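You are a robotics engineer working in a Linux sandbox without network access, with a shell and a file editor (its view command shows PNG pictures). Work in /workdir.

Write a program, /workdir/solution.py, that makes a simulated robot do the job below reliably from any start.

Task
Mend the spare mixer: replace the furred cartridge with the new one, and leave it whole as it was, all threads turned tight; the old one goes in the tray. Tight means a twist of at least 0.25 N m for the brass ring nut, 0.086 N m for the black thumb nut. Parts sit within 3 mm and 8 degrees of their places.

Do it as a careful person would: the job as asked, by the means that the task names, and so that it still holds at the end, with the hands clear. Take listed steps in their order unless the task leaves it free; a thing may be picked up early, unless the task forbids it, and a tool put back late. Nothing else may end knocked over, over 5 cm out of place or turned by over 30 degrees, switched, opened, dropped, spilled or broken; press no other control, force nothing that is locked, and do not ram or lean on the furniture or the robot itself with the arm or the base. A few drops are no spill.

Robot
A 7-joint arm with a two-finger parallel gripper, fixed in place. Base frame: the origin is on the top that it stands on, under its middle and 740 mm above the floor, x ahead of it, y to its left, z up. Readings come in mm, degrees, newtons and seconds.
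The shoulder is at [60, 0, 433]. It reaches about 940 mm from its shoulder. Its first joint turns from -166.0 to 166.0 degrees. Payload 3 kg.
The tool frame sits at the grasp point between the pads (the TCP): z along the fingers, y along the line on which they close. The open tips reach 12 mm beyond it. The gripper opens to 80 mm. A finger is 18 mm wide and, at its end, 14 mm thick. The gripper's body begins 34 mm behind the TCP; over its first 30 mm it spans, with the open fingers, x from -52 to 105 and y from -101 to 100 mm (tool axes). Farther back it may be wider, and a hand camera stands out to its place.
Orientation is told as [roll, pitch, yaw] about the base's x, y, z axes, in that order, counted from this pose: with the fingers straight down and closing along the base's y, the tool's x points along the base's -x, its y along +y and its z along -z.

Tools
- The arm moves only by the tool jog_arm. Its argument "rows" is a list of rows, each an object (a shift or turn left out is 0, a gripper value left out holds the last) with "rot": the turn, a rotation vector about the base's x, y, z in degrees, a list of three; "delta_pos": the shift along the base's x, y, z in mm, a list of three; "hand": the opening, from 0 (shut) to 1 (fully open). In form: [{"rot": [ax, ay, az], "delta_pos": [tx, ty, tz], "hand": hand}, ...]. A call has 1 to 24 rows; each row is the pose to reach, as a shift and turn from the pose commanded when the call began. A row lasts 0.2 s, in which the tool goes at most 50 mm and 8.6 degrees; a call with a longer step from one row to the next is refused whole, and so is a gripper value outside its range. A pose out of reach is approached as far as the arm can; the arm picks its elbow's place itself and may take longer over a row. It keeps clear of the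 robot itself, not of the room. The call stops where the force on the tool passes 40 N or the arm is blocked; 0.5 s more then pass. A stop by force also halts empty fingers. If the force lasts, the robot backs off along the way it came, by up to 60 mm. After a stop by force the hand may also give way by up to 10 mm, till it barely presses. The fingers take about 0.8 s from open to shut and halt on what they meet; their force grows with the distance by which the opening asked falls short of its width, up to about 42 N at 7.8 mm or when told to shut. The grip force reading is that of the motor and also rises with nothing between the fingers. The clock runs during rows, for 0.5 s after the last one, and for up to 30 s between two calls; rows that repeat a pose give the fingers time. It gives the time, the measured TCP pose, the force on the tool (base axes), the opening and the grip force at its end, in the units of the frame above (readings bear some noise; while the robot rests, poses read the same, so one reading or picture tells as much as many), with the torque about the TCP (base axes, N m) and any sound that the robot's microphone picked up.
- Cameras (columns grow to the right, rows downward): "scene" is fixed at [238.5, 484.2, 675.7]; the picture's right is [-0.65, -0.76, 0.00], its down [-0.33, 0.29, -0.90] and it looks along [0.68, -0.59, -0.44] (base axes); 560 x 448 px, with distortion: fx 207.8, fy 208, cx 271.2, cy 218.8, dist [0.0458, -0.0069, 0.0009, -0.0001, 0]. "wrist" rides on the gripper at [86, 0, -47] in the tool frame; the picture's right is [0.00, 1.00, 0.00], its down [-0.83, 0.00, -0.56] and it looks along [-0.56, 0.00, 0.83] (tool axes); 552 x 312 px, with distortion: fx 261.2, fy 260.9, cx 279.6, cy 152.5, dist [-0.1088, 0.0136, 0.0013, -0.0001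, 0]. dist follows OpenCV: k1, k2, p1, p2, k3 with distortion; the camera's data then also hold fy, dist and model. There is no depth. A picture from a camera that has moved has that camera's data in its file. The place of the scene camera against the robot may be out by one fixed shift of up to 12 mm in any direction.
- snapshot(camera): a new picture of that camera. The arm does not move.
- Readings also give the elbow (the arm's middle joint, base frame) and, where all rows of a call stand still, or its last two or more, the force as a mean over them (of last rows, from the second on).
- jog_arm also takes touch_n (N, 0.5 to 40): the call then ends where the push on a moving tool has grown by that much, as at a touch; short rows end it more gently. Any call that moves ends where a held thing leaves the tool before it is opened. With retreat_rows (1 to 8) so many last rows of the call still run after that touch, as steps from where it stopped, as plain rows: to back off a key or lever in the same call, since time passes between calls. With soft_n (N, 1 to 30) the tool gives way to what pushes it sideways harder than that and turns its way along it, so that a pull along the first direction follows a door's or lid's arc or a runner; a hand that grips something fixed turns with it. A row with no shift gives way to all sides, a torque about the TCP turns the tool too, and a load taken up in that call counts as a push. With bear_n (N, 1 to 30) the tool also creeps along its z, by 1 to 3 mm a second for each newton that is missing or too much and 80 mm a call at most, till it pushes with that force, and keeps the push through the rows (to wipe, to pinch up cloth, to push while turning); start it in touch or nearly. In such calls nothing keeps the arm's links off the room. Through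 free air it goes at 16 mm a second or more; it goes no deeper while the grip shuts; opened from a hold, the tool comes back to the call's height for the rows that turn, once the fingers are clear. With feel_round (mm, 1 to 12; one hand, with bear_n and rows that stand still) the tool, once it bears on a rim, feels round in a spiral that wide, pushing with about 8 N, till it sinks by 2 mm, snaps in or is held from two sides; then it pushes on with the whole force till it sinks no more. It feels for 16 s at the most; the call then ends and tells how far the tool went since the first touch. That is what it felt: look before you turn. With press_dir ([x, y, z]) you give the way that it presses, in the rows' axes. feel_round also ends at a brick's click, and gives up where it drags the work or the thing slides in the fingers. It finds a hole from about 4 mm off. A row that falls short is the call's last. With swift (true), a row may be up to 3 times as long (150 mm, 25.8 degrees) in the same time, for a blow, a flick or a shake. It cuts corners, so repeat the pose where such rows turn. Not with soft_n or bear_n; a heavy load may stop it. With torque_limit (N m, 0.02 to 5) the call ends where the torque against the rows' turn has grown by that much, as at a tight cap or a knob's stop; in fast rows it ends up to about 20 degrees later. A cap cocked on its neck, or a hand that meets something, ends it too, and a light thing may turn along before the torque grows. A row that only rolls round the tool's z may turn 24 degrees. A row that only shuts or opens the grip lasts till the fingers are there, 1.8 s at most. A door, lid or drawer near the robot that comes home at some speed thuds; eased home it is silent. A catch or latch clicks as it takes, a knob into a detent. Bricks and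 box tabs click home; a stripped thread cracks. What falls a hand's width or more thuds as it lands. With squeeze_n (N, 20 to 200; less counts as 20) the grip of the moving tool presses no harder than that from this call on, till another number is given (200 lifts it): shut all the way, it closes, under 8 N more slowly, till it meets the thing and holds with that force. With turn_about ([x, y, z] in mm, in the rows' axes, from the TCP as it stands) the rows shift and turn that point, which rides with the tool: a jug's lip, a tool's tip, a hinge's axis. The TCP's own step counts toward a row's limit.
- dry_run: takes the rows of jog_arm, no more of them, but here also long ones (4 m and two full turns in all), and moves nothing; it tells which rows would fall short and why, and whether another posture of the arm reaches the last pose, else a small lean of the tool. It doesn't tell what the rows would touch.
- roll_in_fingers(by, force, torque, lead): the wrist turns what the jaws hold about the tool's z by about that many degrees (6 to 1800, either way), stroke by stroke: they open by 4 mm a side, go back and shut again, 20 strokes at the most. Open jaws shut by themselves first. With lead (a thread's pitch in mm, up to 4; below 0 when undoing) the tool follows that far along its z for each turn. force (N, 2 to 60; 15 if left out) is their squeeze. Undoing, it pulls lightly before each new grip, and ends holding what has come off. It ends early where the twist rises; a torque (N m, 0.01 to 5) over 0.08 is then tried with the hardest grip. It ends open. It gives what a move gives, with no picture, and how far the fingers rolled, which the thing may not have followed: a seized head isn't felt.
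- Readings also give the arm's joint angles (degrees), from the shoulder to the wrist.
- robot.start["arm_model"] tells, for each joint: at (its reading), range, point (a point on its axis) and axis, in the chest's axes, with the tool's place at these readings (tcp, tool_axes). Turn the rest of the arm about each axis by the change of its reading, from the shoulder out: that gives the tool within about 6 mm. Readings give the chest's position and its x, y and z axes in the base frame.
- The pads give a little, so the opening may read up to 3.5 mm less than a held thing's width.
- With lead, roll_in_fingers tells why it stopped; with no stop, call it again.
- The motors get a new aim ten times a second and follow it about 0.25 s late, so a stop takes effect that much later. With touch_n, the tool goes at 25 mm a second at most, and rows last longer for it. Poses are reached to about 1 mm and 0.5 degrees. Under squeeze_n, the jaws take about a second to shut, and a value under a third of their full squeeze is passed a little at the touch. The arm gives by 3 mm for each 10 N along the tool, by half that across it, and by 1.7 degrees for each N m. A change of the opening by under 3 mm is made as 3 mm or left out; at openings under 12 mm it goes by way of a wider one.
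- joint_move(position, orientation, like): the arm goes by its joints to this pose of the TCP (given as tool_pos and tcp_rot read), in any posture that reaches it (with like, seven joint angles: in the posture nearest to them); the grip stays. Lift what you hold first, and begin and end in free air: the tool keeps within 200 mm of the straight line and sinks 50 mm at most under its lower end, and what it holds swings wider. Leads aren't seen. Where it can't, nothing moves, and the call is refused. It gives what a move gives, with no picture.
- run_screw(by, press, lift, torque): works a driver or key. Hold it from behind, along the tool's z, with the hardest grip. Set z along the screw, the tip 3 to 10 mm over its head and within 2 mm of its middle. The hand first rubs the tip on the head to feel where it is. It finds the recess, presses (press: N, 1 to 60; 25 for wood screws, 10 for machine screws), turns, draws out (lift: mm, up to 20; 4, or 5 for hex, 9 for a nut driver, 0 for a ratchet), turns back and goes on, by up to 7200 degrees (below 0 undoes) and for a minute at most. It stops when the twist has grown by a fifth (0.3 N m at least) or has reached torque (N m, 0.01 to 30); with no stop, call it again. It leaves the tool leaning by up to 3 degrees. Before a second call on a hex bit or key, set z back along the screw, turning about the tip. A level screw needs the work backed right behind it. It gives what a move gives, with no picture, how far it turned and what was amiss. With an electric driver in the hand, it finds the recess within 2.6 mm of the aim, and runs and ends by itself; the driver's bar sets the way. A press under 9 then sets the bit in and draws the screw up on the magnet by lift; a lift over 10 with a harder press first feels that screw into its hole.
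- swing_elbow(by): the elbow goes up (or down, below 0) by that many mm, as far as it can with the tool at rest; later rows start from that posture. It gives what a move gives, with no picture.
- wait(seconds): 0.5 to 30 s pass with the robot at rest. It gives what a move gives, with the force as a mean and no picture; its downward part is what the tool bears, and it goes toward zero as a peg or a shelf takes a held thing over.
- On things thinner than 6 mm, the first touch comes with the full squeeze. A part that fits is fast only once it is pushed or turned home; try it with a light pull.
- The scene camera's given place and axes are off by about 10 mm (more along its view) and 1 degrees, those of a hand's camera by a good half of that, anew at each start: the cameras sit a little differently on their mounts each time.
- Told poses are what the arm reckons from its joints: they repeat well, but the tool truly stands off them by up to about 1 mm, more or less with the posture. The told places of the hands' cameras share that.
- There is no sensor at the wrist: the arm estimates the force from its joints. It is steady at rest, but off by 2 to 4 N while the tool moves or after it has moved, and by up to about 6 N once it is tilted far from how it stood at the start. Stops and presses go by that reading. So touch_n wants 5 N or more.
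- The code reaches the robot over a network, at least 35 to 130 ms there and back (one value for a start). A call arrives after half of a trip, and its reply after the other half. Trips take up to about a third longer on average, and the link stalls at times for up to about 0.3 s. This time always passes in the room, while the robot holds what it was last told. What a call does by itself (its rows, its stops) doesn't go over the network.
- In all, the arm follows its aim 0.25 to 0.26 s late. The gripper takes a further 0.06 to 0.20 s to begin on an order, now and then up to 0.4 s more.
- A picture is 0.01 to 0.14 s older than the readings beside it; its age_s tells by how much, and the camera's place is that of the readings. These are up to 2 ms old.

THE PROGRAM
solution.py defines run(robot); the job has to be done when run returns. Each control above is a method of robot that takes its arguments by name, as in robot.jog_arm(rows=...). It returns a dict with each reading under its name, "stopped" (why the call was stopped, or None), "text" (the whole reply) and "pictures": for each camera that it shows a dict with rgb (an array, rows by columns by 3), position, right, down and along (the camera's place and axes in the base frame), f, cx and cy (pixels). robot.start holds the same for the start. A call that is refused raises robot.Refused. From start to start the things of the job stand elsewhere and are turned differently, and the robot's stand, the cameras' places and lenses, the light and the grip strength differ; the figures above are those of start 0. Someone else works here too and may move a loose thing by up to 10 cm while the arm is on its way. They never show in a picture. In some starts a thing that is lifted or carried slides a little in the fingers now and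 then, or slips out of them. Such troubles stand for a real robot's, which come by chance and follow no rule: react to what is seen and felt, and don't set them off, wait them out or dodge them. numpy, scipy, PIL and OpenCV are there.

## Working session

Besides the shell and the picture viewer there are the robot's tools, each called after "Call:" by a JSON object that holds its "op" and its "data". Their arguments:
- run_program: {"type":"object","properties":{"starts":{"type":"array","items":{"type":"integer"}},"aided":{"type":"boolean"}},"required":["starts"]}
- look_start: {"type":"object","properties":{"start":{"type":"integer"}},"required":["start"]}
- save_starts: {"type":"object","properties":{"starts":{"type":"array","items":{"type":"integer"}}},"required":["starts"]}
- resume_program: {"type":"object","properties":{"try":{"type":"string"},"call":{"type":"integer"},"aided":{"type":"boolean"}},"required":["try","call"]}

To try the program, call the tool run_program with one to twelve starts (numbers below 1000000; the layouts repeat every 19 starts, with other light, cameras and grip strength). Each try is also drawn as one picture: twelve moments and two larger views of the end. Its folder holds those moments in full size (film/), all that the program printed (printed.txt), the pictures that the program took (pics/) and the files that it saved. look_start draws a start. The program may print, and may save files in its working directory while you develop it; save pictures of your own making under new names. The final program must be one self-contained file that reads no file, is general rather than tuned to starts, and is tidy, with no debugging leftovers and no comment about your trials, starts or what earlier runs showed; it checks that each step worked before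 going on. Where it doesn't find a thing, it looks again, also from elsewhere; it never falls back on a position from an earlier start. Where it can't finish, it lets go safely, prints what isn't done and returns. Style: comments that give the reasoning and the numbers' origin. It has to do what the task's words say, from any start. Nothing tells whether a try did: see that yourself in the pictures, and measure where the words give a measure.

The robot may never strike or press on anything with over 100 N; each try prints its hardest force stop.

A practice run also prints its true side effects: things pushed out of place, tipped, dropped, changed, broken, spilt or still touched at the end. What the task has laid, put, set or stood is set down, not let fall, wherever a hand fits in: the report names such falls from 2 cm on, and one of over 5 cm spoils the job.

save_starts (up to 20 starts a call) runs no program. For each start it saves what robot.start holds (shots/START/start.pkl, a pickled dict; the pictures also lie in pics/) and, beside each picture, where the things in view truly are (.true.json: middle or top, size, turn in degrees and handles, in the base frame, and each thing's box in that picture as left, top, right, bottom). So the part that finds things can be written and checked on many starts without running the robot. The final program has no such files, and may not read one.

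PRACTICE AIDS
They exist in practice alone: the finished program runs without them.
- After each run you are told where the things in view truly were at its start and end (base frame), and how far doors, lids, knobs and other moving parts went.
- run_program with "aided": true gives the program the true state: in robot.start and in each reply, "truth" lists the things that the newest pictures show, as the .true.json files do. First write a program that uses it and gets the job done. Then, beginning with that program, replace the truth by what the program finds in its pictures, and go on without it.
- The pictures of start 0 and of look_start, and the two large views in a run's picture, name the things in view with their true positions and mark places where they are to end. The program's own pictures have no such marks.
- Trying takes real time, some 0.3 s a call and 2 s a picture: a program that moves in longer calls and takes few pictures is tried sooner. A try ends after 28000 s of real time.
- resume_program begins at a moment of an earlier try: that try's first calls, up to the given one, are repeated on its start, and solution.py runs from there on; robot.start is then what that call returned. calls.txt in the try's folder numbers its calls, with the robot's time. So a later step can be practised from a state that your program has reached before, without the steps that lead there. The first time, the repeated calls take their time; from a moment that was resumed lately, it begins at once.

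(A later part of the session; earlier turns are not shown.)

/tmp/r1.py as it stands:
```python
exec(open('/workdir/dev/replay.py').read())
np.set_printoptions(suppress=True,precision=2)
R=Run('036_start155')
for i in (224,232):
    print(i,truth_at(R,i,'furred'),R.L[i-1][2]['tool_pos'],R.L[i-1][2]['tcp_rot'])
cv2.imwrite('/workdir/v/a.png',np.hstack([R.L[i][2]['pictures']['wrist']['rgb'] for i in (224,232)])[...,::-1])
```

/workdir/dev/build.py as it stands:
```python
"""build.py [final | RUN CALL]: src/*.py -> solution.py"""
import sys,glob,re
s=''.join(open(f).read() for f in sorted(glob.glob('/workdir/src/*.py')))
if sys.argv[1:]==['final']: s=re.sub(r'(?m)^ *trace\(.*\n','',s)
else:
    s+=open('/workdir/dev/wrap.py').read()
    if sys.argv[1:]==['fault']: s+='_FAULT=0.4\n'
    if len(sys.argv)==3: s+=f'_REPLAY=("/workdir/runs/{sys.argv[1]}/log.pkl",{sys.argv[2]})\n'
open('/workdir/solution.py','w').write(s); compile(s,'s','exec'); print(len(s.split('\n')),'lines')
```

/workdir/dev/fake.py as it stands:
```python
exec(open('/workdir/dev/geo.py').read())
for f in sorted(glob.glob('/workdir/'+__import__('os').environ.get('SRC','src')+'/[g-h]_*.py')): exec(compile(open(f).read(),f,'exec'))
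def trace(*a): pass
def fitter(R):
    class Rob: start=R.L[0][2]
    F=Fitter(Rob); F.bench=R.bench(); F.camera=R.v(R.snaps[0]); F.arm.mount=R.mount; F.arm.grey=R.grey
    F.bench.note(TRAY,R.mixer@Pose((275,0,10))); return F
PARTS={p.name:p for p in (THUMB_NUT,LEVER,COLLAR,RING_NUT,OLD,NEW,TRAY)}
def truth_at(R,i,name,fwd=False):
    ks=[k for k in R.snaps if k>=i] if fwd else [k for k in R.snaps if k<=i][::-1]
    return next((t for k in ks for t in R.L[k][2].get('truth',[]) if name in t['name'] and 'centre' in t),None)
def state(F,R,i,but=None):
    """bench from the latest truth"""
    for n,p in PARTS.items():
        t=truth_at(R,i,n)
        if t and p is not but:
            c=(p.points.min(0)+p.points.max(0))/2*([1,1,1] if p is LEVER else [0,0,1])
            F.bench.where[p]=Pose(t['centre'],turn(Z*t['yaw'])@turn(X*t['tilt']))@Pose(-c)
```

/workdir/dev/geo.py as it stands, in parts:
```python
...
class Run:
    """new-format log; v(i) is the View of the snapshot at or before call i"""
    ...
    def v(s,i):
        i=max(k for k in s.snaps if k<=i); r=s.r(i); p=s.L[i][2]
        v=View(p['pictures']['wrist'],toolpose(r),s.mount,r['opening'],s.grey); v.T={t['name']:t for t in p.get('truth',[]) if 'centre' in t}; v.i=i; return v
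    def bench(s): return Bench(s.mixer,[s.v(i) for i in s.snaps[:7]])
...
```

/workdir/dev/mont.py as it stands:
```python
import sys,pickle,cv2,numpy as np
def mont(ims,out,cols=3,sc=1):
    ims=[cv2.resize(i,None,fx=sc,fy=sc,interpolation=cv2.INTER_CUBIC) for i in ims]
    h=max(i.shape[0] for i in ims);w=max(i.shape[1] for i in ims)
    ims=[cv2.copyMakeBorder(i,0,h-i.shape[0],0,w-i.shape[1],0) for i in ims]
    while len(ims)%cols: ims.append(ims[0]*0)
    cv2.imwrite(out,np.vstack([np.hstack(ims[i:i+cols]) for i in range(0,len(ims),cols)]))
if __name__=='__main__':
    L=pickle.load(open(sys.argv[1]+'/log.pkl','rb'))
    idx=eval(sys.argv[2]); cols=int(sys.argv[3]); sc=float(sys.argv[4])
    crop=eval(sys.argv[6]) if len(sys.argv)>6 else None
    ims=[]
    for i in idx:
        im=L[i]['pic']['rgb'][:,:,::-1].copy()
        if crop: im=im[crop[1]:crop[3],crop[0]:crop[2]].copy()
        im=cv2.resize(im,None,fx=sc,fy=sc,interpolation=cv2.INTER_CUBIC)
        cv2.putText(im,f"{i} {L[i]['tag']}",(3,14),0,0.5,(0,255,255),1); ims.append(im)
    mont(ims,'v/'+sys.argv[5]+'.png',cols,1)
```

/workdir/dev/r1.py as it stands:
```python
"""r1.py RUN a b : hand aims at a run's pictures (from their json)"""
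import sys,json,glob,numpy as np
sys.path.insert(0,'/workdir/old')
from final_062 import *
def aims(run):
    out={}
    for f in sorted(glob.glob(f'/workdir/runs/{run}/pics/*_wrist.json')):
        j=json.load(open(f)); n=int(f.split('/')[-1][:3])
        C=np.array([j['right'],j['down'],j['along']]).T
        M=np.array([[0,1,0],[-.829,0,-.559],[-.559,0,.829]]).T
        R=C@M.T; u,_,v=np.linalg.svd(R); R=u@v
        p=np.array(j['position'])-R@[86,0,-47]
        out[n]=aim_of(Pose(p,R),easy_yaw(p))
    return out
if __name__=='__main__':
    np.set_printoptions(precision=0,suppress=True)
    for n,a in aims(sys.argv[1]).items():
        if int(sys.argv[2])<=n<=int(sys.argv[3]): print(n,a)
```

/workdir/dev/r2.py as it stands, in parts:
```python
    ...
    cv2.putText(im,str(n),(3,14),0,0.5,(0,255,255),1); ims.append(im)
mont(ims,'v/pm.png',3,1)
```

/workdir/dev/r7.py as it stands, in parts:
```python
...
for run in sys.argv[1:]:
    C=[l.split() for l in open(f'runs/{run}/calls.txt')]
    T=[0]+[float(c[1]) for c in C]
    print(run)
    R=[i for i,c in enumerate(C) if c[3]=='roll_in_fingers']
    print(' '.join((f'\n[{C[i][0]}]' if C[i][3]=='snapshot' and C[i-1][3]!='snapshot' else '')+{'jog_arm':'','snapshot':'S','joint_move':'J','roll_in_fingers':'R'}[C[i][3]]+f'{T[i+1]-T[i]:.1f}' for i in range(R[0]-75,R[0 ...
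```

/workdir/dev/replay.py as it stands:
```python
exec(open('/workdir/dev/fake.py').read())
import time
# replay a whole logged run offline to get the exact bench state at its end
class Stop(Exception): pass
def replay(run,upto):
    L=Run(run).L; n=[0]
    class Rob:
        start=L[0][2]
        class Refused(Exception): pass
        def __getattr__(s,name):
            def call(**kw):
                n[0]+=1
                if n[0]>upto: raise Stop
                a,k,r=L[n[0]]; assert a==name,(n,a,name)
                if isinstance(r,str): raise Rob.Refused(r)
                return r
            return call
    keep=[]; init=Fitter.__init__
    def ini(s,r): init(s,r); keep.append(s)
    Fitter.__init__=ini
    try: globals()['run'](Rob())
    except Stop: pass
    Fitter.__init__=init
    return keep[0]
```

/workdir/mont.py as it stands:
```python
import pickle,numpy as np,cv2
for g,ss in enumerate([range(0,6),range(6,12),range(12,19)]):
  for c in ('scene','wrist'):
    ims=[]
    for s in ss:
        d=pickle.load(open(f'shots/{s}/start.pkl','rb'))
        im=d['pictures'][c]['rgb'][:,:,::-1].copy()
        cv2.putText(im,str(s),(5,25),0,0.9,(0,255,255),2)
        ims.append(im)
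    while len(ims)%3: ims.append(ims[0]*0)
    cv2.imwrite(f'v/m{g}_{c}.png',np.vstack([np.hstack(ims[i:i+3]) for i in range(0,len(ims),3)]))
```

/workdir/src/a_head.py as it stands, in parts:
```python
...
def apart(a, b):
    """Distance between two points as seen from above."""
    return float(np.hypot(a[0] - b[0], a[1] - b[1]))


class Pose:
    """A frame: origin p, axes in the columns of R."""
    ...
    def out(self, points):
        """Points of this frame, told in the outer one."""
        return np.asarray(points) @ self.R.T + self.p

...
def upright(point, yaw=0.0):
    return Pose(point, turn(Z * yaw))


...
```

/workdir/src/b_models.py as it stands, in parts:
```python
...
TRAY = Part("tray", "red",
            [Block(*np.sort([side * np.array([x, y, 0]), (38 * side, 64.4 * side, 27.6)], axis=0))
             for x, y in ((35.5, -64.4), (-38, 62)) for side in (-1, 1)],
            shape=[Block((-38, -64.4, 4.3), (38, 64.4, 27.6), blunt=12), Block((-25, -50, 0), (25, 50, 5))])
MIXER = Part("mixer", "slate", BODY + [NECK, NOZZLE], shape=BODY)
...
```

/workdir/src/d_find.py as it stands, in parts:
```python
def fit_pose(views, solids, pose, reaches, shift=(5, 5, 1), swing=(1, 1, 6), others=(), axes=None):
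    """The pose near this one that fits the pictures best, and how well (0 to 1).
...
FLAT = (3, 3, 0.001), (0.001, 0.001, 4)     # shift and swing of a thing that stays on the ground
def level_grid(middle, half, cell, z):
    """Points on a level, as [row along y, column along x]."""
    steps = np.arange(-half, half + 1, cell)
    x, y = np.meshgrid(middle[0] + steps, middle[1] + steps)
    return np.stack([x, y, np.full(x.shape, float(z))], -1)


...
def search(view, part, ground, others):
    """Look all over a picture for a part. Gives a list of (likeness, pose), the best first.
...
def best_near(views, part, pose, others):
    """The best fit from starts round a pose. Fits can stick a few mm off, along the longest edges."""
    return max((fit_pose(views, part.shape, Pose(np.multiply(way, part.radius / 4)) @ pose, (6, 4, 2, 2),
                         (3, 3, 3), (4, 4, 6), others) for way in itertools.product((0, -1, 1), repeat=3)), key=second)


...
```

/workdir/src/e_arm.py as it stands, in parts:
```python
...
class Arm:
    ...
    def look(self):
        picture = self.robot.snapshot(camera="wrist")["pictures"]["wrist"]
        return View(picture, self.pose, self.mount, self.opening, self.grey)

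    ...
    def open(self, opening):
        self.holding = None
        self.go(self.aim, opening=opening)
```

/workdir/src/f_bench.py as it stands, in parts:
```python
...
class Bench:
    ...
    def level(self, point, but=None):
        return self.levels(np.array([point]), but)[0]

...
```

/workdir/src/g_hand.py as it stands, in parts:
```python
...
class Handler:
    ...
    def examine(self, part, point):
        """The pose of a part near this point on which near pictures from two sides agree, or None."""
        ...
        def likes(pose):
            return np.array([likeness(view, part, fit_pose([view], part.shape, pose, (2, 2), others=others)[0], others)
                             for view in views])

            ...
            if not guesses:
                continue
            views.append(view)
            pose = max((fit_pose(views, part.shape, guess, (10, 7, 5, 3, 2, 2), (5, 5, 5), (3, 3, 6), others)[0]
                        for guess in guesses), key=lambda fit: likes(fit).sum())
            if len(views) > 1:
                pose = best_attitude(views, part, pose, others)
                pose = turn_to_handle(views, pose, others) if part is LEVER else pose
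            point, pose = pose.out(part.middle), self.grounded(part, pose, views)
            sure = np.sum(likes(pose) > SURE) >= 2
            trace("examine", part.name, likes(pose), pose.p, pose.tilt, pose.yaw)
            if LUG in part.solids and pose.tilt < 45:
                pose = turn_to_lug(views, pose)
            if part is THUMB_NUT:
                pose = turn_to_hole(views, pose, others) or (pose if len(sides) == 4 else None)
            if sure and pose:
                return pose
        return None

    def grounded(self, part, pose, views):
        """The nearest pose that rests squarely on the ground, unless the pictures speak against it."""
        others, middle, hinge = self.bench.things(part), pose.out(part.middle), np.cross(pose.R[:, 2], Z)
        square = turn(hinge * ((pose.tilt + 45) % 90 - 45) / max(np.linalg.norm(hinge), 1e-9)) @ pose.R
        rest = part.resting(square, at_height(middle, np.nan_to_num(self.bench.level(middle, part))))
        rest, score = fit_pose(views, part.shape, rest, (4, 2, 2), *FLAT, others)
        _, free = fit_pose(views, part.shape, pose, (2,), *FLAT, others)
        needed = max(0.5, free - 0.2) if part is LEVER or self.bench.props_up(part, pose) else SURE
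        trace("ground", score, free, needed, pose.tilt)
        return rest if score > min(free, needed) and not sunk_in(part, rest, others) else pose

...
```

```bash
cd /workdir && cp -r src /tmp/src_a && cat > /tmp/e.py <<'E'
import sys
sys.path.insert(0,'/workdir/dev'); from ed import ed
ed('g','''                        for guess in guesses), key=lambda fit: likes(fit).sum())
            if len(views) > 1:
''','''                        for guess in guesses), key=lambda fit: likes(fit).sum())
            if len(views) > 1:
                pose = best_near(views, part, pose, others)[0] if part in (TRAY, MIXER) else pose
''')
E
python /tmp/e.py; cp -r /tmp/src_a old/src_a
cat > dev/r9.py <<'E'
"""replay the tray's examination on logged pictures"""
exec(open('/workdir/dev/fake.py').read())
from multiprocessing import Pool
import time,os,re
def one(run):
    tr=[l for l in open(f'runs/{run}/trace.txt') if 'examine tray' in l]; out=[]
    pairs=[(int(a.split()[0]),int(b.split()[0])) for a,b in zip(tr,tr[1:]) if re.search(r'tray \[\S+ \S+\]',b)]
    if not pairs: return ''
    R=Run(run); F=fitter(R)
    for a,b in pairs:
        t=truth_at(R,b,'tray')
        if not t: continue
        state(F,R,b); V=iter([R.v(a),R.v(b),None,None]); t0=time.process_time()
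        F.look_at=lambda part,point,sides:(sides.append(0),next(V))[1]
        p=F.examine(TRAY,np.array(t['centre']))
        out.append(f'{run} {a} '+('NONE' if p is None else f'{apart(p.p,np.array(t["centre"])):.1f} z{p.p[2]:.1f} tilt{p.tilt:.0f} yaw{(p.yaw-t["yaw"]+90)%180-90:.1f}')+f' cpu{time.process_time()-t0:.0f}')
    return '\n'.join(out)
if __name__=='__main__':
    for s in Pool(2).imap(one,[f.split('/')[1] for g in sys.argv[1:] for f in sorted(glob.glob(f'runs/{g}/log.pkl'))]): s and print(s,flush=True)
E
grep "examine tray \[[0-9.]* [0-9.]*\]" runs/0[2-6]*/trace.txt | tr -d '[]' | awk '($5<0.66||$6<0.66)' | cut -c1-110
echo old; SRC=old/src_a python dev/r9.py 067_start1101; echo new; python dev/r9.py '067*'
```

```text
runs/021_start86/trace.txt:159 314s examine tray 0.54 0.75 658.8 391.8 10.0 0.00 45.08
runs/022_start97/trace.txt:185 346s examine tray 0.65 0.97 239.6 746.2 10.0 0.00 89.93
runs/022_start98/trace.txt:176 312s examine tray 0.65 0.94 288.3 646.3 10.0 0.00 89.95
runs/028_start146/trace.txt:196 389s examine tray 0.82 0.60 522.3 533.9 10.0 0.00 45.01
runs/034_start146/trace.txt:196 389s examine tray 0.82 0.60 522.3 533.9 10.0 0.00 45.01
runs/040_start1000/trace.txt:229 489s examine tray 0.88 0.65 311.0 692.3 10.0 0.00 -23.12
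runs/054_start1025/trace.txt:245 466s examine tray 0.65 0.91 291.0 742.9 10.0 0.00 -89.87
runs/061_start1080/trace.txt:211 403s examine tray 0.51 0.46 226.5 641.0 10.0 0.00 90.26
runs/061_start1084/trace.txt:321 704s examine tray 0.65 0.83 291.3 693.0 10.0 0.00 90.10
runs/067_start1101/trace.txt:198 410s examine tray 0.66 0.55 295.4 752.3 -8.35 3.85 -90.08
old
067_start1101 172 1.2 z10.0 tilt0 yaw-0.2 cpu4
067_start1101 196 9.1 z-8.3 tilt4 yaw-0.1 cpu4
new
067_start1092 185 2.3 z10.0 tilt0 yaw-0.1 cpu5
067_start1093 184 2.7 z10.0 tilt0 yaw0.0 cpu5
067_start1093 236 2.4 z10.0 tilt0 yaw0.1 cpu5
067_start1094 161 2.0 z10.0 tilt0 yaw-0.0 cpu5
067_start1095 253 7.3 z10.0 tilt0 yaw-0.1 cpu5
067_start1095 278 2.4 z10.0 tilt0 yaw-0.2 cpu6
067_start1097 160 1.5 z10.0 tilt0 yaw-0.2 cpu6
067_start1098 174 3.6 z10.0 tilt0 yaw0.3 cpu5
067_start1098 205 2.4 z10.0 tilt0 yaw0.2 cpu5
067_start1099 198 1.8 z10.0 tilt0 yaw-0.1 cpu5
067_start1100 218 2.1 z10.0 tilt0 yaw0.3 cpu5
067_start1101 172 1.2 z10.0 tilt0 yaw-0.2 cpu5
067_start1101 196 4.6 z10.0 tilt0 yaw-0.1 cpu5
067_start1102 220 1.9 z10.0 tilt0 yaw-0.1 cpu5
067_start1103 202 1.1 z10.0 tilt0 yaw-0.2 cpu5
```

```bash
cd /workdir && SRC=old/src_a timeout 280 python dev/r9.py '067*' '061*' '054*' '047*' > /tmp/t_old.txt; timeout 280 python dev/r9.py '067*' '061*' '054*' '047*' > /tmp/t_new.txt; paste /tmp/t_old.txt /tmp/t_new.txt | awk '{print $1,$2,"old",$3,$4,"new",$10,$11,$13}'; grep -n "tray" runs/067_start1095/trace.txt | cut -c1-170
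```

```text
067_start1092 185 old 2.3 z10.0 new 2.3 z10.0 yaw-0.1
067_start1093 184 old 2.7 z10.0 new 2.7 z10.0 yaw0.0
067_start1093 236 old 2.4 z10.0 new 2.4 z10.0 yaw0.1
067_start1094 161 old 1.5 z10.0 new 2.0 z10.0 yaw-0.0
067_start1095 253 old 1.9 z10.0 new 7.3 z10.0 yaw-0.1
067_start1095 278 old 2.4 z10.0 new 2.4 z10.0 yaw-0.2
067_start1097 160 old 1.5 z10.0 new 1.5 z10.0 yaw-0.2
067_start1098 174 old 3.6 z10.0 new 3.6 z10.0 yaw0.3
067_start1098 205 old 2.4 z10.0 new 2.4 z10.0 yaw0.2
067_start1099 198 old 1.8 z10.0 new 1.8 z10.0 yaw-0.1
067_start1100 218 old 2.1 z10.0 new 2.1 z10.0 yaw0.3
067_start1101 172 old 1.2 z10.0 new 1.2 z10.0 yaw-0.2
067_start1101 196 old 9.1 z-8.3 new 4.6 z10.0 yaw-0.1
067_start1102 220 old 1.9 z10.0 new 1.9 z10.0 yaw-0.1
067_start1103 202 old 1.1 z10.0 new 1.1 z10.0 yaw-0.2
061_start1080 207 old 14.1 z10.0 new 4.2 z10.0 yaw0.3
061_start1080 273 old 1.2 z10.0 new 1.2 z10.0 yaw0.1
061_start1081 273 old 1.7 z10.0 new 1.7 z10.0 yaw-0.1
061_start1081 331 old 1.7 z10.0 new 9.5 z-1.5 yaw-0.4
061_start1082 199 old 2.1 z10.0 new 2.1 z10.0 yaw-0.0
061_start1083 173 old 1.5 z10.0 new 1.5 z10.0 yaw0.0
061_start1083 210 old 2.1 z10.0 new 2.1 z10.0 yaw0.3
061_start1084 284 old 1.5 z10.0 new 1.5 z10.0 yaw0.1
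061_start1084 317 old 2.4 z10.0 new 2.4 z10.0 yaw0.1
061_start1085 153 old 6.1 z10.0 new 5.1 z10.0 yaw0.2
061_start1086 229 old 2.0 z10.0 new 2.0 z10.0 yaw0.3
061_start1087 224 old 1.9 z10.0 new 1.9 z10.0 yaw-0.1
061_start1088 214 old 1.8 z10.0 new 1.8 z10.0 yaw0.1
061_start1088 280 old 1.6 z10.0 new 5.1 z10.0 yaw-0.1
061_start1089 152 old 1.5 z10.0 new 1.5 z10.0 yaw0.0
061_start1090 182 old 1.8 z10.0 new 1.8 z10.0 yaw0.2
061_start1090 222 old 1.7 z10.0 new 1.7 z10.0 yaw0.2
061_start1091 211 old 2.9 z10.0 new 2.9 z10.0 yaw0.0
061_start1091 268 old 3.1 z10.0 new 3.1 z10.0 yaw0.3
054_start1020 170 old 2.2 z10.0 new 2.2 z10.0 yaw-0.1
054_start1021 182 old 2.5 z10.0 new 2.5 z10.0 yaw-0.3
054_start1021 241 old 2.8 z10.0 new 2.8 z10.0 yaw0.3
054_start1022 153 old 1.4 z10.0 new 1.4 z10.0 yaw-0.2
054_start1022 179 old 0.9 z10.0 new 0.9 z10.0 yaw0.1
054_start1023 234 old 1.6 z10.0 new 1.6 z10.0 yaw0.0
054_start1024 194 old 1.6 z10.0 new 1.6 z10.0 yaw0.1
054_start1025 217 old 1.4 z10.0 new 1.4 z10.0 yaw-0.0
054_start1025 243 old 2.4 z10.0 new 2.4 z10.0 yaw0.1
054_start1026 157 old 1.6 z10.0 new 1.6 z10.0 yaw-0.1
054_start1027 200 old 1.4 z10.0 new 1.4 z10.0 yaw-0.1
054_start1028 159 old 0.6 z10.0 new 0.6 z10.0 yaw0.0
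054_start1028 182 old 2.2 z10.0 new 2.2 z10.0 yaw0.3
054_start1029 212 old 1.6 z10.0 new 1.6 z10.0 yaw-0.4
054_start1032 189 old 1.3 z10.0 new 1.3 z10.0 yaw-0.1
054_start1032 265 old 1.6 z10.0 new 1.6 z10.0 yaw-0.0
047_start177 152 old 2.0 z10.0 new 2.0 z10.0 yaw-0.1
047_start178 157 old 1.6 z10.0 new 1.9 z10.0 yaw-0.2
047_start179 153 old 1.2 z10.0 new 1.2 z10.0 yaw-0.1
047_start180 158 old 2.4 z10.0 new 2.4 z10.0 yaw-0.0
047_start181 151 old 2.4 z10.0 new 2.4 z10.0 yaw-0.2
047_start182 154 old 1.5 z10.0 new 1.5 z10.0 yaw0.2
047_start183 176 old 2.7 z10.0 new 2.7 z10.0 yaw-0.3
047_start184 150 old 2.3 z10.0 new 2.3 z10.0 yaw0.1
047_start185 152 old 2.2 z10.0 new 2.2 z10.0 yaw0.2
047_start186 153 old 1.4 z10.0 new 1.4 z10.0 yaw0.2
047_start187 158 old 1.4 z10.0 new 1.4 z10.0 yaw-0.4
047_start188 150 old 2.6 z10.0 new 2.6 z10.0 yaw-0.1
3:17 26s sight tray ((0.91 [305.9 697.6 0.60] 1.09) (0.77 [305.4 693.6 8.21] 0.95))
118:253 556s sight tray ((0.63 [309.2 692.3 10.5] 1.69) (0.50 [315.7 698.2 2.46] 1.37))
120:253 556s examine tray [0.94] [307.5 692.7 11.4] 1.82 -23.15
121:256 563s sight tray ((0.88 [307.8 695.8 7.96] 1.60) (0.70 [312.9 698.7 9.7] 0.29))
123:256 563s examine tray [0.96 0.81] [308.0 692.9 10.0] 0.00 -23.19
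136:278 609s sight tray ((0.59 [309.6 694.3 10.9] 1.29))
138:278 609s examine tray [0.81] [309.0 694.9 10.0] 0.00 156.60
139:280 614s sight tray ((0.83 [309.7 690.6 12.2] 1.17))
141:280 614s examine tray [0.91 0.86] [310.5 691.6 10.0] 0.00 -23.20
148:296 636s confirm tray 0.92 1 [-0.07 -0.48 0.00] -0.03
```

```bash
cd /workdir && cp old/src_a/g_hand.py src/g_hand.py && grep -n "def level_grid" -A6 src/*.py | cut -d- -f3-; cat > /tmp/e.py <<'E'
import sys
sys.path.insert(0,'/workdir/dev'); from ed import ed
ed('g','''        rest, score = fit_pose(views, part.shape, rest, (4, 2, 2), *FLAT, others)
''','''        # A fit can take one of the tray's parallel edges for another, so it starts from all round.
        starts = (Pose(shift) @ rest for shift in level_grid((0, 0), 12 * (part is TRAY), 6, 0).reshape(-1, 3))
        rest, score = max((fit_pose(views, part.shape, start, (4, 2, 2), *FLAT, others) for start in starts),
                          key=second)
''')
E
python /tmp/e.py; timeout 560 python dev/r9.py '067*' '061*' '054*' '047*' > /tmp/t_new.txt; paste /tmp/t_old.txt /tmp/t_new.txt | awk '{s+=$3;t+=$10} ($3>3||$10>3||$11!="z10.0"){print $1,$2,"old",$3,$4,"new",$10,$11,$13,$14} END{print NR,s/NR,t/NR}'
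```

```text
src/d_find.py:20:def level_grid(middle, half, cell, z):
    """Points on a level, as [row along y, column along x]."""
    steps = np.arange(-half, half + 1, cell)
    x, y = np.meshgrid(middle[0] + steps, middle[1] + steps)
    return np.stack([x, y, np.full(x.shape, float(z))], -1)


067_start1098 174 old 3.6 z10.0 new 3.6 z10.0 yaw0.3 cpu5
067_start1101 196 old 9.1 z-8.3 new 1.7 z10.0 yaw-0.2 cpu5
061_start1080 207 old 14.1 z10.0 new 2.2 z10.0 yaw0.0 cpu6
061_start1085 153 old 6.1 z10.0 new 1.6 z10.0 yaw0.0 cpu5
061_start1091 268 old 3.1 z10.0 new 3.1 z10.0 yaw0.3 cpu5
054_start1022 179 old 0.9 z10.0 new 7.6 z10.0 yaw0.1 cpu5
047_start179 153 old 1.2 z10.0 new 5.3 z10.0 yaw-0.1 cpu5
047_start187 158 old 1.4 z10.0 new 15.1 z10.0 yaw-0.1 cpu6
62 2.28065 2.29677
```

```bash
cd /workdir && cp old/src_a/g_hand.py src/g_hand.py && cat > /tmp/e.py <<'E'
import sys
sys.path.insert(0,'/workdir/dev'); from ed import ed
ed('g','''            point, pose = pose.out(part.middle), self.grounded(part, pose, views)
''','''            point, pose = pose.out(part.middle), self.grounded(part, pose, views)
            if part is TRAY:    # a fit can take one of its parallel edges for another, so more start all round
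                spots = level_grid(point, 12, 6, np.nan_to_num(self.bench.level(point, part))).reshape(-1, 3)
                pose = max(pose, *(fit_pose(views, part.shape, upright(spot, pose.yaw), (4, 2, 2), *FLAT, others)[0]
                                   for spot in spots), key=lambda fit: likes(fit).sum())
''')
E
python /tmp/e.py; timeout 570 python dev/r9.py '067*' '061*' '054*' '047*' > /tmp/t_new.txt; paste /tmp/t_old.txt /tmp/t_new.txt | awk '{s+=$3;t+=$10} ($3>3||$10>3||$11!="z10.0"){print $1,$2,"old",$3,$4,"new",$10,$11,$13,$14} END{print NR,s/NR,t/NR}'
```

```text
067_start1098 174 old 3.6 z10.0 new 3.6 z10.0 yaw0.3 cpu7
067_start1101 196 old 9.1 z-8.3 new 1.7 z10.0 yaw-0.2 cpu6
061_start1080 207 old 14.1 z10.0 new 2.2 z10.0 yaw0.0 cpu7
061_start1085 153 old 6.1 z10.0 new 1.6 z10.0 yaw0.0 cpu6
061_start1091 268 old 3.1 z10.0 new 3.1 z10.0 yaw0.3 cpu6
62 2.28065 1.86129
```

```bash
cd /workdir && python dev/build.py final && python dev/lint.py; cp solution.py old/final_068.py; rm -rf old/src_068; cp -r src old/src_068; diff old/final_062.py solution.py; awk 'length>120' solution.py | wc -l
```

```text
2058 lines
unused def run
unused local edges eye
undefined set()
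795,796c795,800
<     def posture(self, aim):
<         """The joint angles for an aim, with the elbow straight up; None out of reach."""
---
>     def posture(self, aim, before=None):
>         """The joint angles for an aim; None out of reach.
> 
>         The elbow is straight up, unless the arm comes by a row from the angles before. It then
>         turns its joints as little as it can, which swings the elbow aside as the hand turns.
>         """
798,799c802,803
<         angles = np.array([bearing, 15, 0, 130, 0, 55, bearing - aim[5]])
<         moving = [0, 1, 3, 4, 5, 6]
---
>         angles = np.array(before or [bearing, 15, 0, 130, 0, 55, bearing - aim[5]], float)
>         moving = [joint for joint in range(7) if before or joint != 2]
1270a1275,1278
>             if part is TRAY:    # a fit can take one of its parallel edges for another, so more start all round
>                 spots = level_grid(point, 12, 6, np.nan_to_num(self.bench.level(point, part))).reshape(-1, 3)
>                 pose = max(pose, *(fit_pose(views, part.shape, upright(spot, pose.yaw), (4, 2, 2), *FLAT, others)[0]
>                                    for spot in spots), key=lambda fit: likes(fit).sum())
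1366,1368c1374,1376
<     def wrist_room(self, aim):
<         """The least gap round the wrist and the forearm at an aim; nan out of reach."""
<         if not (posture := self.arm.joints.posture(aim)):
---
>     def wrist_room(self, posture):
>         """The least gap round the wrist and the forearm in a posture; nan if there is none."""
>         if not posture:
1376c1384
<                 and all(self.wrist_room(stop) > GAP for stop in (aim, backed(aim, 55))))
---
>                 and all(self.wrist_room(self.arm.joints.posture(stop)) > GAP for stop in (aim, backed(aim, 55))))
1394c1402
<         way = np.array(way)
---
>         way, posture = np.array(way), list(arm.reply["joint angles"])
1400c1408
<             while self.wrist_room(stop) < GAP:
---
>             while self.wrist_room(posture := arm.joints.posture(stop, posture) or arm.joints.posture(stop)) < GAP:
1453c1461,1462
<             aim = raised(aim, max(0, floor - pose_of(aim).out([(-9, 0, 12), (9, 0, 12)])[:, 2].min()))
---
>             tips = pose_of(aim).out([(-9, 0, 12), (9, 0, 12)])[:, 2].min()
>             aim = raised(aim, max(0, floor - tips))
1455,1456c1464,1465
<             aim = raised(aim, ledge)
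<             if ledge > 11 or bench.under_hand(aim) < 2.5:
---
>             aim, bite = raised(aim, ledge), own[:, 2].max() - max(floor, tips) - ledge
>             if ledge > 11 or min(bite, bench.under_hand(aim)) < 2.5:
0
```

Call:
{"op": "run_program", "data": {"starts": [249,250,251,252,253,254,255,256,257,258,259,260]}}

```text
start 249: the program ran to its end; ended at 756 s after 451 calls; force stops 0; side effects: none; picture: runs/068_start249/film.png
truly, at the start (base frame, mm): new cartridge middle [361.0, 598.0, 40.0], turned 49.0 degrees; chrome tap lever middle [240.0, 503.0, 161.0], turned 90.0 degrees; chrome collar middle [240.0, 470.0, 127.0], turned 90.0 degrees; black thumb nut middle [240.0, 470.0, 174.0], turned 90.0 degrees; tray top [240.0, 745.0, 14.0], turned 90.0 degrees; spare mixer middle [240.0, 501.0, 67.0], turned 90.0 degrees; tap parts board middle [240.0, 500.0, 5.0], turned 90.0 degrees
truly, at the end (base frame, mm): chrome tap lever middle [241.0, 504.0, 161.0], turned 89.0 degrees; chrome collar middle [240.0, 470.0, 127.0], turned 94.0 degrees; black thumb nut middle [240.0, 470.0, 174.0], turned -169.0 degrees; furred cartridge middle [242.0, 746.0, 54.0], turned 90.0 degrees; tray top [240.0, 745.0, 14.0], turned 90.0 degrees; spare mixer middle [240.0, 501.0, 67.0], turned 90.0 degrees; tap parts board middle [240.0, 500.0, 5.0], turned 90.0 degrees; tray middle [240.0, 745.0, 24.0], turned 90.0 degrees
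Setback: the thumb nut has slipped out of the fingers.
The mixer is mended.

start 250: the program ran to its end; ended at 732 s after 434 calls; force stops 0; side effects: none; picture: runs/068_start250/film.png
truly, at the start (base frame, mm): new cartridge middle [426.0, 528.0, 40.0], turned 115.0 degrees; chrome tap lever middle [290.0, 403.0, 161.0], turned 90.0 degrees; chrome collar middle [290.0, 370.0, 127.0], turned 90.0 degrees; black thumb nut middle [290.0, 370.0, 174.0], turned 90.0 degrees; tray top [290.0, 645.0, 14.0], turned 90.0 degrees
truly, at the end (base frame, mm): chrome tap lever middle [289.0, 404.0, 161.0], turned 91.0 degrees; chrome collar middle [290.0, 370.0, 127.0], turned 92.0 degrees; black thumb nut middle [290.0, 370.0, 174.0], turned -178.0 degrees; furred cartridge middle [289.0, 645.0, 54.0], turned 90.0 degrees; tray top [290.0, 645.0, 14.0], turned 90.0 degrees; spare mixer middle [290.0, 401.0, 67.0], turned 90.0 degrees; tap parts board middle [290.0, 400.0, 5.0], turned 90.0 degrees; tray middle [290.0, 645.0, 24.0], turned 90.0 degrees; tap leaflet middle [-61.0, 491.0, 133.0], turned 80.0 degrees
The mixer is mended.

start 251: the program ran to its end; ended at 967 s after 531 calls; force stops 0; side effects: none; picture: runs/068_start251/film.png
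truly, at the start (base frame, mm): new cartridge middle [397.0, 558.0, 19.0], turned -89.0 degrees; chrome tap lever middle [240.0, 403.0, 161.0], turned 90.0 degrees; chrome collar middle [240.0, 370.0, 127.0], turned 90.0 degrees; black thumb nut middle [240.0, 370.0, 174.0], turned 90.0 degrees; tray top [240.0, 645.0, 14.0], turned 90.0 degrees; spare mixer middle [240.0, 401.0, 67.0], turned 90.0 degrees; tap parts board middle [240.0, 400.0, 5.0], turned 90.0 degrees; tray middle [240.0, 645.0, 24.0], turned 90.0 degrees
truly, at the end (base frame, mm): chrome tap lever middle [241.0, 404.0, 161.0], turned 90.0 degrees; chrome collar middle [241.0, 370.0, 127.0], turned -162.0 degrees; black thumb nut middle [241.0, 370.0, 174.0], turned -174.0 degrees; furred cartridge middle [238.0, 646.0, 54.0], turned 90.0 degrees; tray top [241.0, 645.0, 14.0], turned 90.0 degrees; spare mixer middle [241.0, 401.0, 67.0], turned 90.0 degrees; tap parts board middle [240.0, 400.0, 5.0], turned 90.0 degrees; tray middle [241.0, 645.0, 24.0], turned 90.0 degrees
Setback: the new cartridge has shifted in the fingers.
Setback: the collar isn't where it was.
The mixer is mended.

start 252: the program ran to its end; ended at 755 s after 432 calls; force stops 1, the hardest at 40 N; side effects: none; picture: runs/068_start252/film.png
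truly, at the start (base frame, mm): new cartridge middle [244.0, 440.0, 50.0], turned 68.0 degrees; chrome tap lever middle [340.0, 453.0, 161.0], turned 90.0 degrees; chrome collar middle [340.0, 420.0, 127.0], turned 90.0 degrees; tray top [340.0, 695.0, 14.0], turned 90.0 degrees
truly, at the end (base frame, mm): chrome tap lever middle [341.0, 454.0, 161.0], turned 92.0 degrees; chrome collar middle [341.0, 420.0, 127.0], turned 174.0 degrees; black thumb nut middle [341.0, 420.0, 174.0], turned -153.0 degrees; furred cartridge middle [339.0, 697.0, 54.0], turned 90.0 degrees; tray top [341.0, 695.0, 14.0], turned 90.0 degrees; spare mixer middle [341.0, 451.0, 67.0], turned 90.0 degrees; tap parts board middle [341.0, 450.0, 5.0], turned 90.0 degrees; tray middle [341.0, 695.0, 24.0], turned 90.0 degrees; tap leaflet middle [-20.0, 458.0, 133.0], turned 72.0 degrees
Setback: the collar isn't where it was.
The mixer is mended.

start 253: the program ran to its end; ended at 737 s after 443 calls; force stops 0; side effects: none; picture: runs/068_start253/film.png
truly, at the start (base frame, mm): new cartridge middle [345.0, 637.0, 50.0], turned 27.0 degrees; chrome tap lever middle [340.0, 503.0, 161.0], turned 90.0 degrees; chrome collar middle [340.0, 470.0, 127.0], turned 90.0 degrees; black thumb nut middle [340.0, 470.0, 174.0], turned 90.0 degrees; tray top [340.0, 745.0, 14.0], turned 90.0 degrees; tap leaflet middle [65.0, 443.0, 133.0], turned 94.0 degrees; spare mixer middle [340.0, 501.0, 67.0], turned 90.0 degrees
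truly, at the end (base frame, mm): chrome tap lever middle [340.0, 504.0, 161.0], turned 90.0 degrees; chrome collar middle [340.0, 470.0, 127.0], turned 95.0 degrees; black thumb nut middle [340.0, 470.0, 174.0], turned -154.0 degrees; furred cartridge middle [330.0, 739.0, 54.0], turned 90.0 degrees; tray top [340.0, 745.0, 14.0], turned 90.0 degrees; spare mixer middle [340.0, 501.0, 67.0], turned 90.0 degrees; tap parts board middle [340.0, 500.0, 5.0], turned 90.0 degrees; tap leaflet middle [65.0, 443.0, 133.0], turned 94.0 degrees; tray middle [340.0, 745.0, 24.0], turned 90.0 degrees
The mixer is mended.

start 254: the program ran to its end; ended at 701 s after 413 calls; force stops 0; side effects: none; picture: runs/068_start254/film.png
truly, at the start (base frame, mm): new cartridge middle [252.0, 637.0, 50.0], turned 29.0 degrees; chrome tap lever middle [190.0, 503.0, 161.0], turned 90.0 degrees; chrome collar middle [190.0, 470.0, 127.0], turned 90.0 degrees
truly, at the end (base frame, mm): chrome tap lever middle [190.0, 504.0, 161.0], turned 89.0 degrees; chrome collar middle [190.0, 470.0, 127.0], turned 92.0 degrees; black thumb nut middle [190.0, 470.0, 174.0], turned -180.0 degrees; furred cartridge middle [191.0, 745.0, 54.0], turned 90.0 degrees; tray top [190.0, 745.0, 14.0], turned 90.0 degrees; spare mixer middle [190.0, 501.0, 67.0], turned 90.0 degrees; tap parts board middle [190.0, 500.0, 5.0], turned 90.0 degrees; tray middle [190.0, 745.0, 24.0], turned 90.0 degrees
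The mixer is mended.

start 255: the program ran to its end; ended at 735 s after 414 calls; force stops 0; side effects: none; picture: runs/068_start255/film.png
truly, at the start (base frame, mm): new cartridge middle [471.0, 541.0, 40.0], turned 86.0 degrees; chrome tap lever middle [340.0, 453.0, 161.0], turned 90.0 degrees; chrome collar middle [340.0, 420.0, 127.0], turned 90.0 degrees; black thumb nut middle [340.0, 420.0, 174.0], turned 90.0 degrees; tray top [340.0, 695.0, 14.0], turned 90.0 degrees; spare mixer middle [340.0, 451.0, 67.0], turned 90.0 degrees
truly, at the end (base frame, mm): chrome tap lever middle [340.0, 455.0, 161.0], turned 91.0 degrees; chrome collar middle [340.0, 420.0, 127.0], turned 90.0 degrees; black thumb nut middle [340.0, 420.0, 174.0], turned -149.0 degrees; furred cartridge middle [339.0, 695.0, 54.0], turned 91.0 degrees; tray top [340.0, 695.0, 14.0], turned 90.0 degrees; spare mixer middle [340.0, 452.0, 67.0], turned 90.0 degrees; tap parts board middle [340.0, 450.0, 5.0], turned 90.0 degrees; tray middle [340.0, 695.0, 24.0], turned 90.0 degrees; tap leaflet middle [1.0, 563.0, 133.0], turned 82.0 degrees
The mixer is mended.

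start 256: the program ran to its end; ended at 930 s after 488 calls; force stops 0; side effects: none; picture: runs/068_start256/film.png
truly, at the start (base frame, mm): new cartridge middle [137.0, 584.0, 50.0], turned -155.0 degrees; chrome tap lever middle [140.0, 453.0, 161.0], turned 90.0 degrees; chrome collar middle [140.0, 420.0, 127.0], turned 90.0 degrees; black thumb nut middle [140.0, 420.0, 174.0], turned 90.0 degrees; tray top [140.0, 695.0, 14.0], turned 90.0 degrees; spare mixer middle [140.0, 451.0, 67.0], turned 90.0 degrees; tap parts board middle [140.0, 450.0, 5.0], turned 90.0 degrees; tap leaflet middle [-243.0, 429.0, 133.0], turned 75.0 degrees
truly, at the end (base frame, mm): chrome tap lever middle [141.0, 454.0, 161.0], turned 89.0 degrees; chrome collar middle [140.0, 420.0, 127.0], turned 85.0 degrees; black thumb nut middle [140.0, 420.0, 174.0], turned 103.0 degrees; furred cartridge middle [138.0, 698.0, 54.0], turned 89.0 degrees; tray top [140.0, 697.0, 14.0], turned 89.0 degrees; spare mixer middle [140.0, 451.0, 67.0], turned 90.0 degrees; tap parts board middle [140.0, 450.0, 5.0], turned 90.0 degrees; tray middle [140.0, 697.0, 24.0], turned 89.0 degrees; tap leaflet middle [-243.0, 429.0, 133.0], turned 75.0 degrees
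Setback: the new cartridge has slipped out of the fingers.
The mixer is mended.

start 257: the program ran to its end; ended at 716 s after 411 calls; force stops 0; side effects: none; picture: runs/068_start257/film.png
truly, at the start (base frame, mm): new cartridge middle [722.0, 277.0, 40.0], turned 62.0 degrees; chrome tap lever middle [490.0, 222.0, 161.0], turned 45.0 degrees; chrome collar middle [467.0, 198.0, 127.0], turned 45.0 degrees; black thumb nut middle [467.0, 198.0, 174.0], turned 45.0 degrees; tray top [661.0, 393.0, 14.0], turned 45.0 degrees
truly, at the end (base frame, mm): chrome tap lever middle [491.0, 223.0, 161.0], turned 45.0 degrees; chrome collar middle [467.0, 198.0, 127.0], turned 45.0 degrees; black thumb nut middle [467.0, 198.0, 174.0], turned 138.0 degrees; furred cartridge middle [662.0, 392.0, 54.0], turned 45.0 degrees; tray top [661.0, 393.0, 14.0], turned 45.0 degrees; spare mixer middle [489.0, 221.0, 67.0], turned 45.0 degrees; tap parts board middle [488.0, 219.0, 5.0], turned 45.0 degrees; tap leaflet middle [258.0, 314.0, 133.0], turned 54.0 degrees; tray middle [661.0, 393.0, 24.0], turned 45.0 degrees
The mixer is mended.

start 258: the program ran to its end; ended at 825 s after 468 calls; force stops 0; side effects: none; picture: runs/068_start258/film.png
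truly, at the start (base frame, mm): new cartridge middle [510.0, 317.0, 50.0], turned 62.0 degrees; chrome tap lever middle [349.0, 292.0, 161.0], turned 45.0 degrees; chrome collar middle [325.0, 269.0, 127.0], turned 45.0 degrees; black thumb nut middle [325.0, 269.0, 174.0], turned 45.0 degrees; tray top [520.0, 463.0, 14.0], turned 45.0 degrees
truly, at the end (base frame, mm): chrome tap lever middle [349.0, 293.0, 161.0], turned 44.0 degrees; chrome collar middle [325.0, 269.0, 127.0], turned 89.0 degrees; black thumb nut middle [325.0, 269.0, 174.0], turned 128.0 degrees; furred cartridge middle [518.0, 464.0, 54.0], turned 45.0 degrees; tray top [520.0, 463.0, 14.0], turned 45.0 degrees; spare mixer middle [347.0, 291.0, 67.0], turned 45.0 degrees; tap parts board middle [346.0, 290.0, 5.0], turned 45.0 degrees; tap leaflet middle [60.0, 449.0, 133.0], turned 44.0 degrees; tray middle [520.0, 463.0, 24.0], turned 45.0 degrees
Setback: the ring nut has slipped out of the fingers.
Setback: the collar isn't where it was.
The mixer is mended.

start 259: the program ran to its end; ended at 791 s after 444 calls; force stops 0; side effects: none; picture: runs/068_start259/film.png
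truly, at the start (base frame, mm): new cartridge middle [439.0, 595.0, 16.0], turned 86.0 degrees; chrome tap lever middle [290.0, 453.0, 161.0], turned 90.0 degrees; chrome collar middle [290.0, 420.0, 127.0], turned 90.0 degrees; black thumb nut middle [290.0, 420.0, 174.0], turned 90.0 degrees; tray top [310.0, 694.0, 14.0], turned -23.0 degrees; tap leaflet middle [-105.0, 557.0, 133.0], turned 89.0 degrees
truly, at the end (base frame, mm): chrome tap lever middle [291.0, 454.0, 161.0], turned 89.0 degrees; chrome collar middle [290.0, 420.0, 127.0], turned 98.0 degrees; black thumb nut middle [290.0, 420.0, 174.0], turned -153.0 degrees; furred cartridge middle [312.0, 695.0, 54.0], turned 90.0 degrees; tray top [310.0, 694.0, 14.0], turned -23.0 degrees; spare mixer middle [290.0, 452.0, 67.0], turned 90.0 degrees; tap parts board middle [290.0, 450.0, 5.0], turned 90.0 degrees; tray middle [310.0, 694.0, 24.0], turned -23.0 degrees
The mixer is mended.

start 260: the program ran to its end; ended at 709 s after 420 calls; force stops 0; side effects: none; picture: runs/068_start260/film.png
truly, at the start (base frame, mm): new cartridge middle [571.0, 394.0, 40.0], turned -156.0 degrees; chrome tap lever middle [349.0, 363.0, 161.0], turned 45.0 degrees; chrome collar middle [325.0, 339.0, 127.0], turned 45.0 degrees; black thumb nut middle [325.0, 339.0, 174.0], turned 45.0 degrees; tray top [520.0, 534.0, 14.0], turned 45.0 degrees
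truly, at the end (base frame, mm): chrome tap lever middle [349.0, 363.0, 161.0], turned 45.0 degrees; chrome collar middle [325.0, 340.0, 127.0], turned 45.0 degrees; black thumb nut middle [325.0, 340.0, 174.0], turned 77.0 degrees; furred cartridge middle [521.0, 534.0, 54.0], turned 45.0 degrees; tray top [520.0, 534.0, 14.0], turned 45.0 degrees; spare mixer middle [347.0, 362.0, 67.0], turned 45.0 degrees; tap parts board middle [346.0, 361.0, 5.0], turned 45.0 degrees; tray middle [520.0, 534.0, 24.0], turned 45.0 degrees
The mixer is mended.
```

```bash
cd /workdir; cat > dev/r10.py <<'E'
import sys,cv2
sys.path.insert(0,'/workdir/dev')
from r1 import *
from mont import mont
ims=[]
for run in sys.argv[1:]:
    C=[l.split() for l in open(f'runs/{run}/calls.txt')]
    k=next(i for i,c in enumerate(C) if c[3]=='roll_in_fingers'); n=sum(c[3]=='snapshot' for c in C[:k])+1
    A=aims(run); N=sorted(A)
    for i in N[n+3:n+15]:
        im=cv2.resize(cv2.imread(f'runs/{run}/pics/{i:03d}_wrist.png'),None,fx=.55,fy=.55,interpolation=cv2.INTER_AREA); cv2.putText(im,f'{run[-3:]}:{i} {A[i][:2].round()}',(3,14),0,0.45,(0,255,255),1); ims.append(im)
mont(ims,'v/pm.png',6,1)
E
python dev/r10.py 068_start251 068_start252 068_start258
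```

```text
(no output)
```

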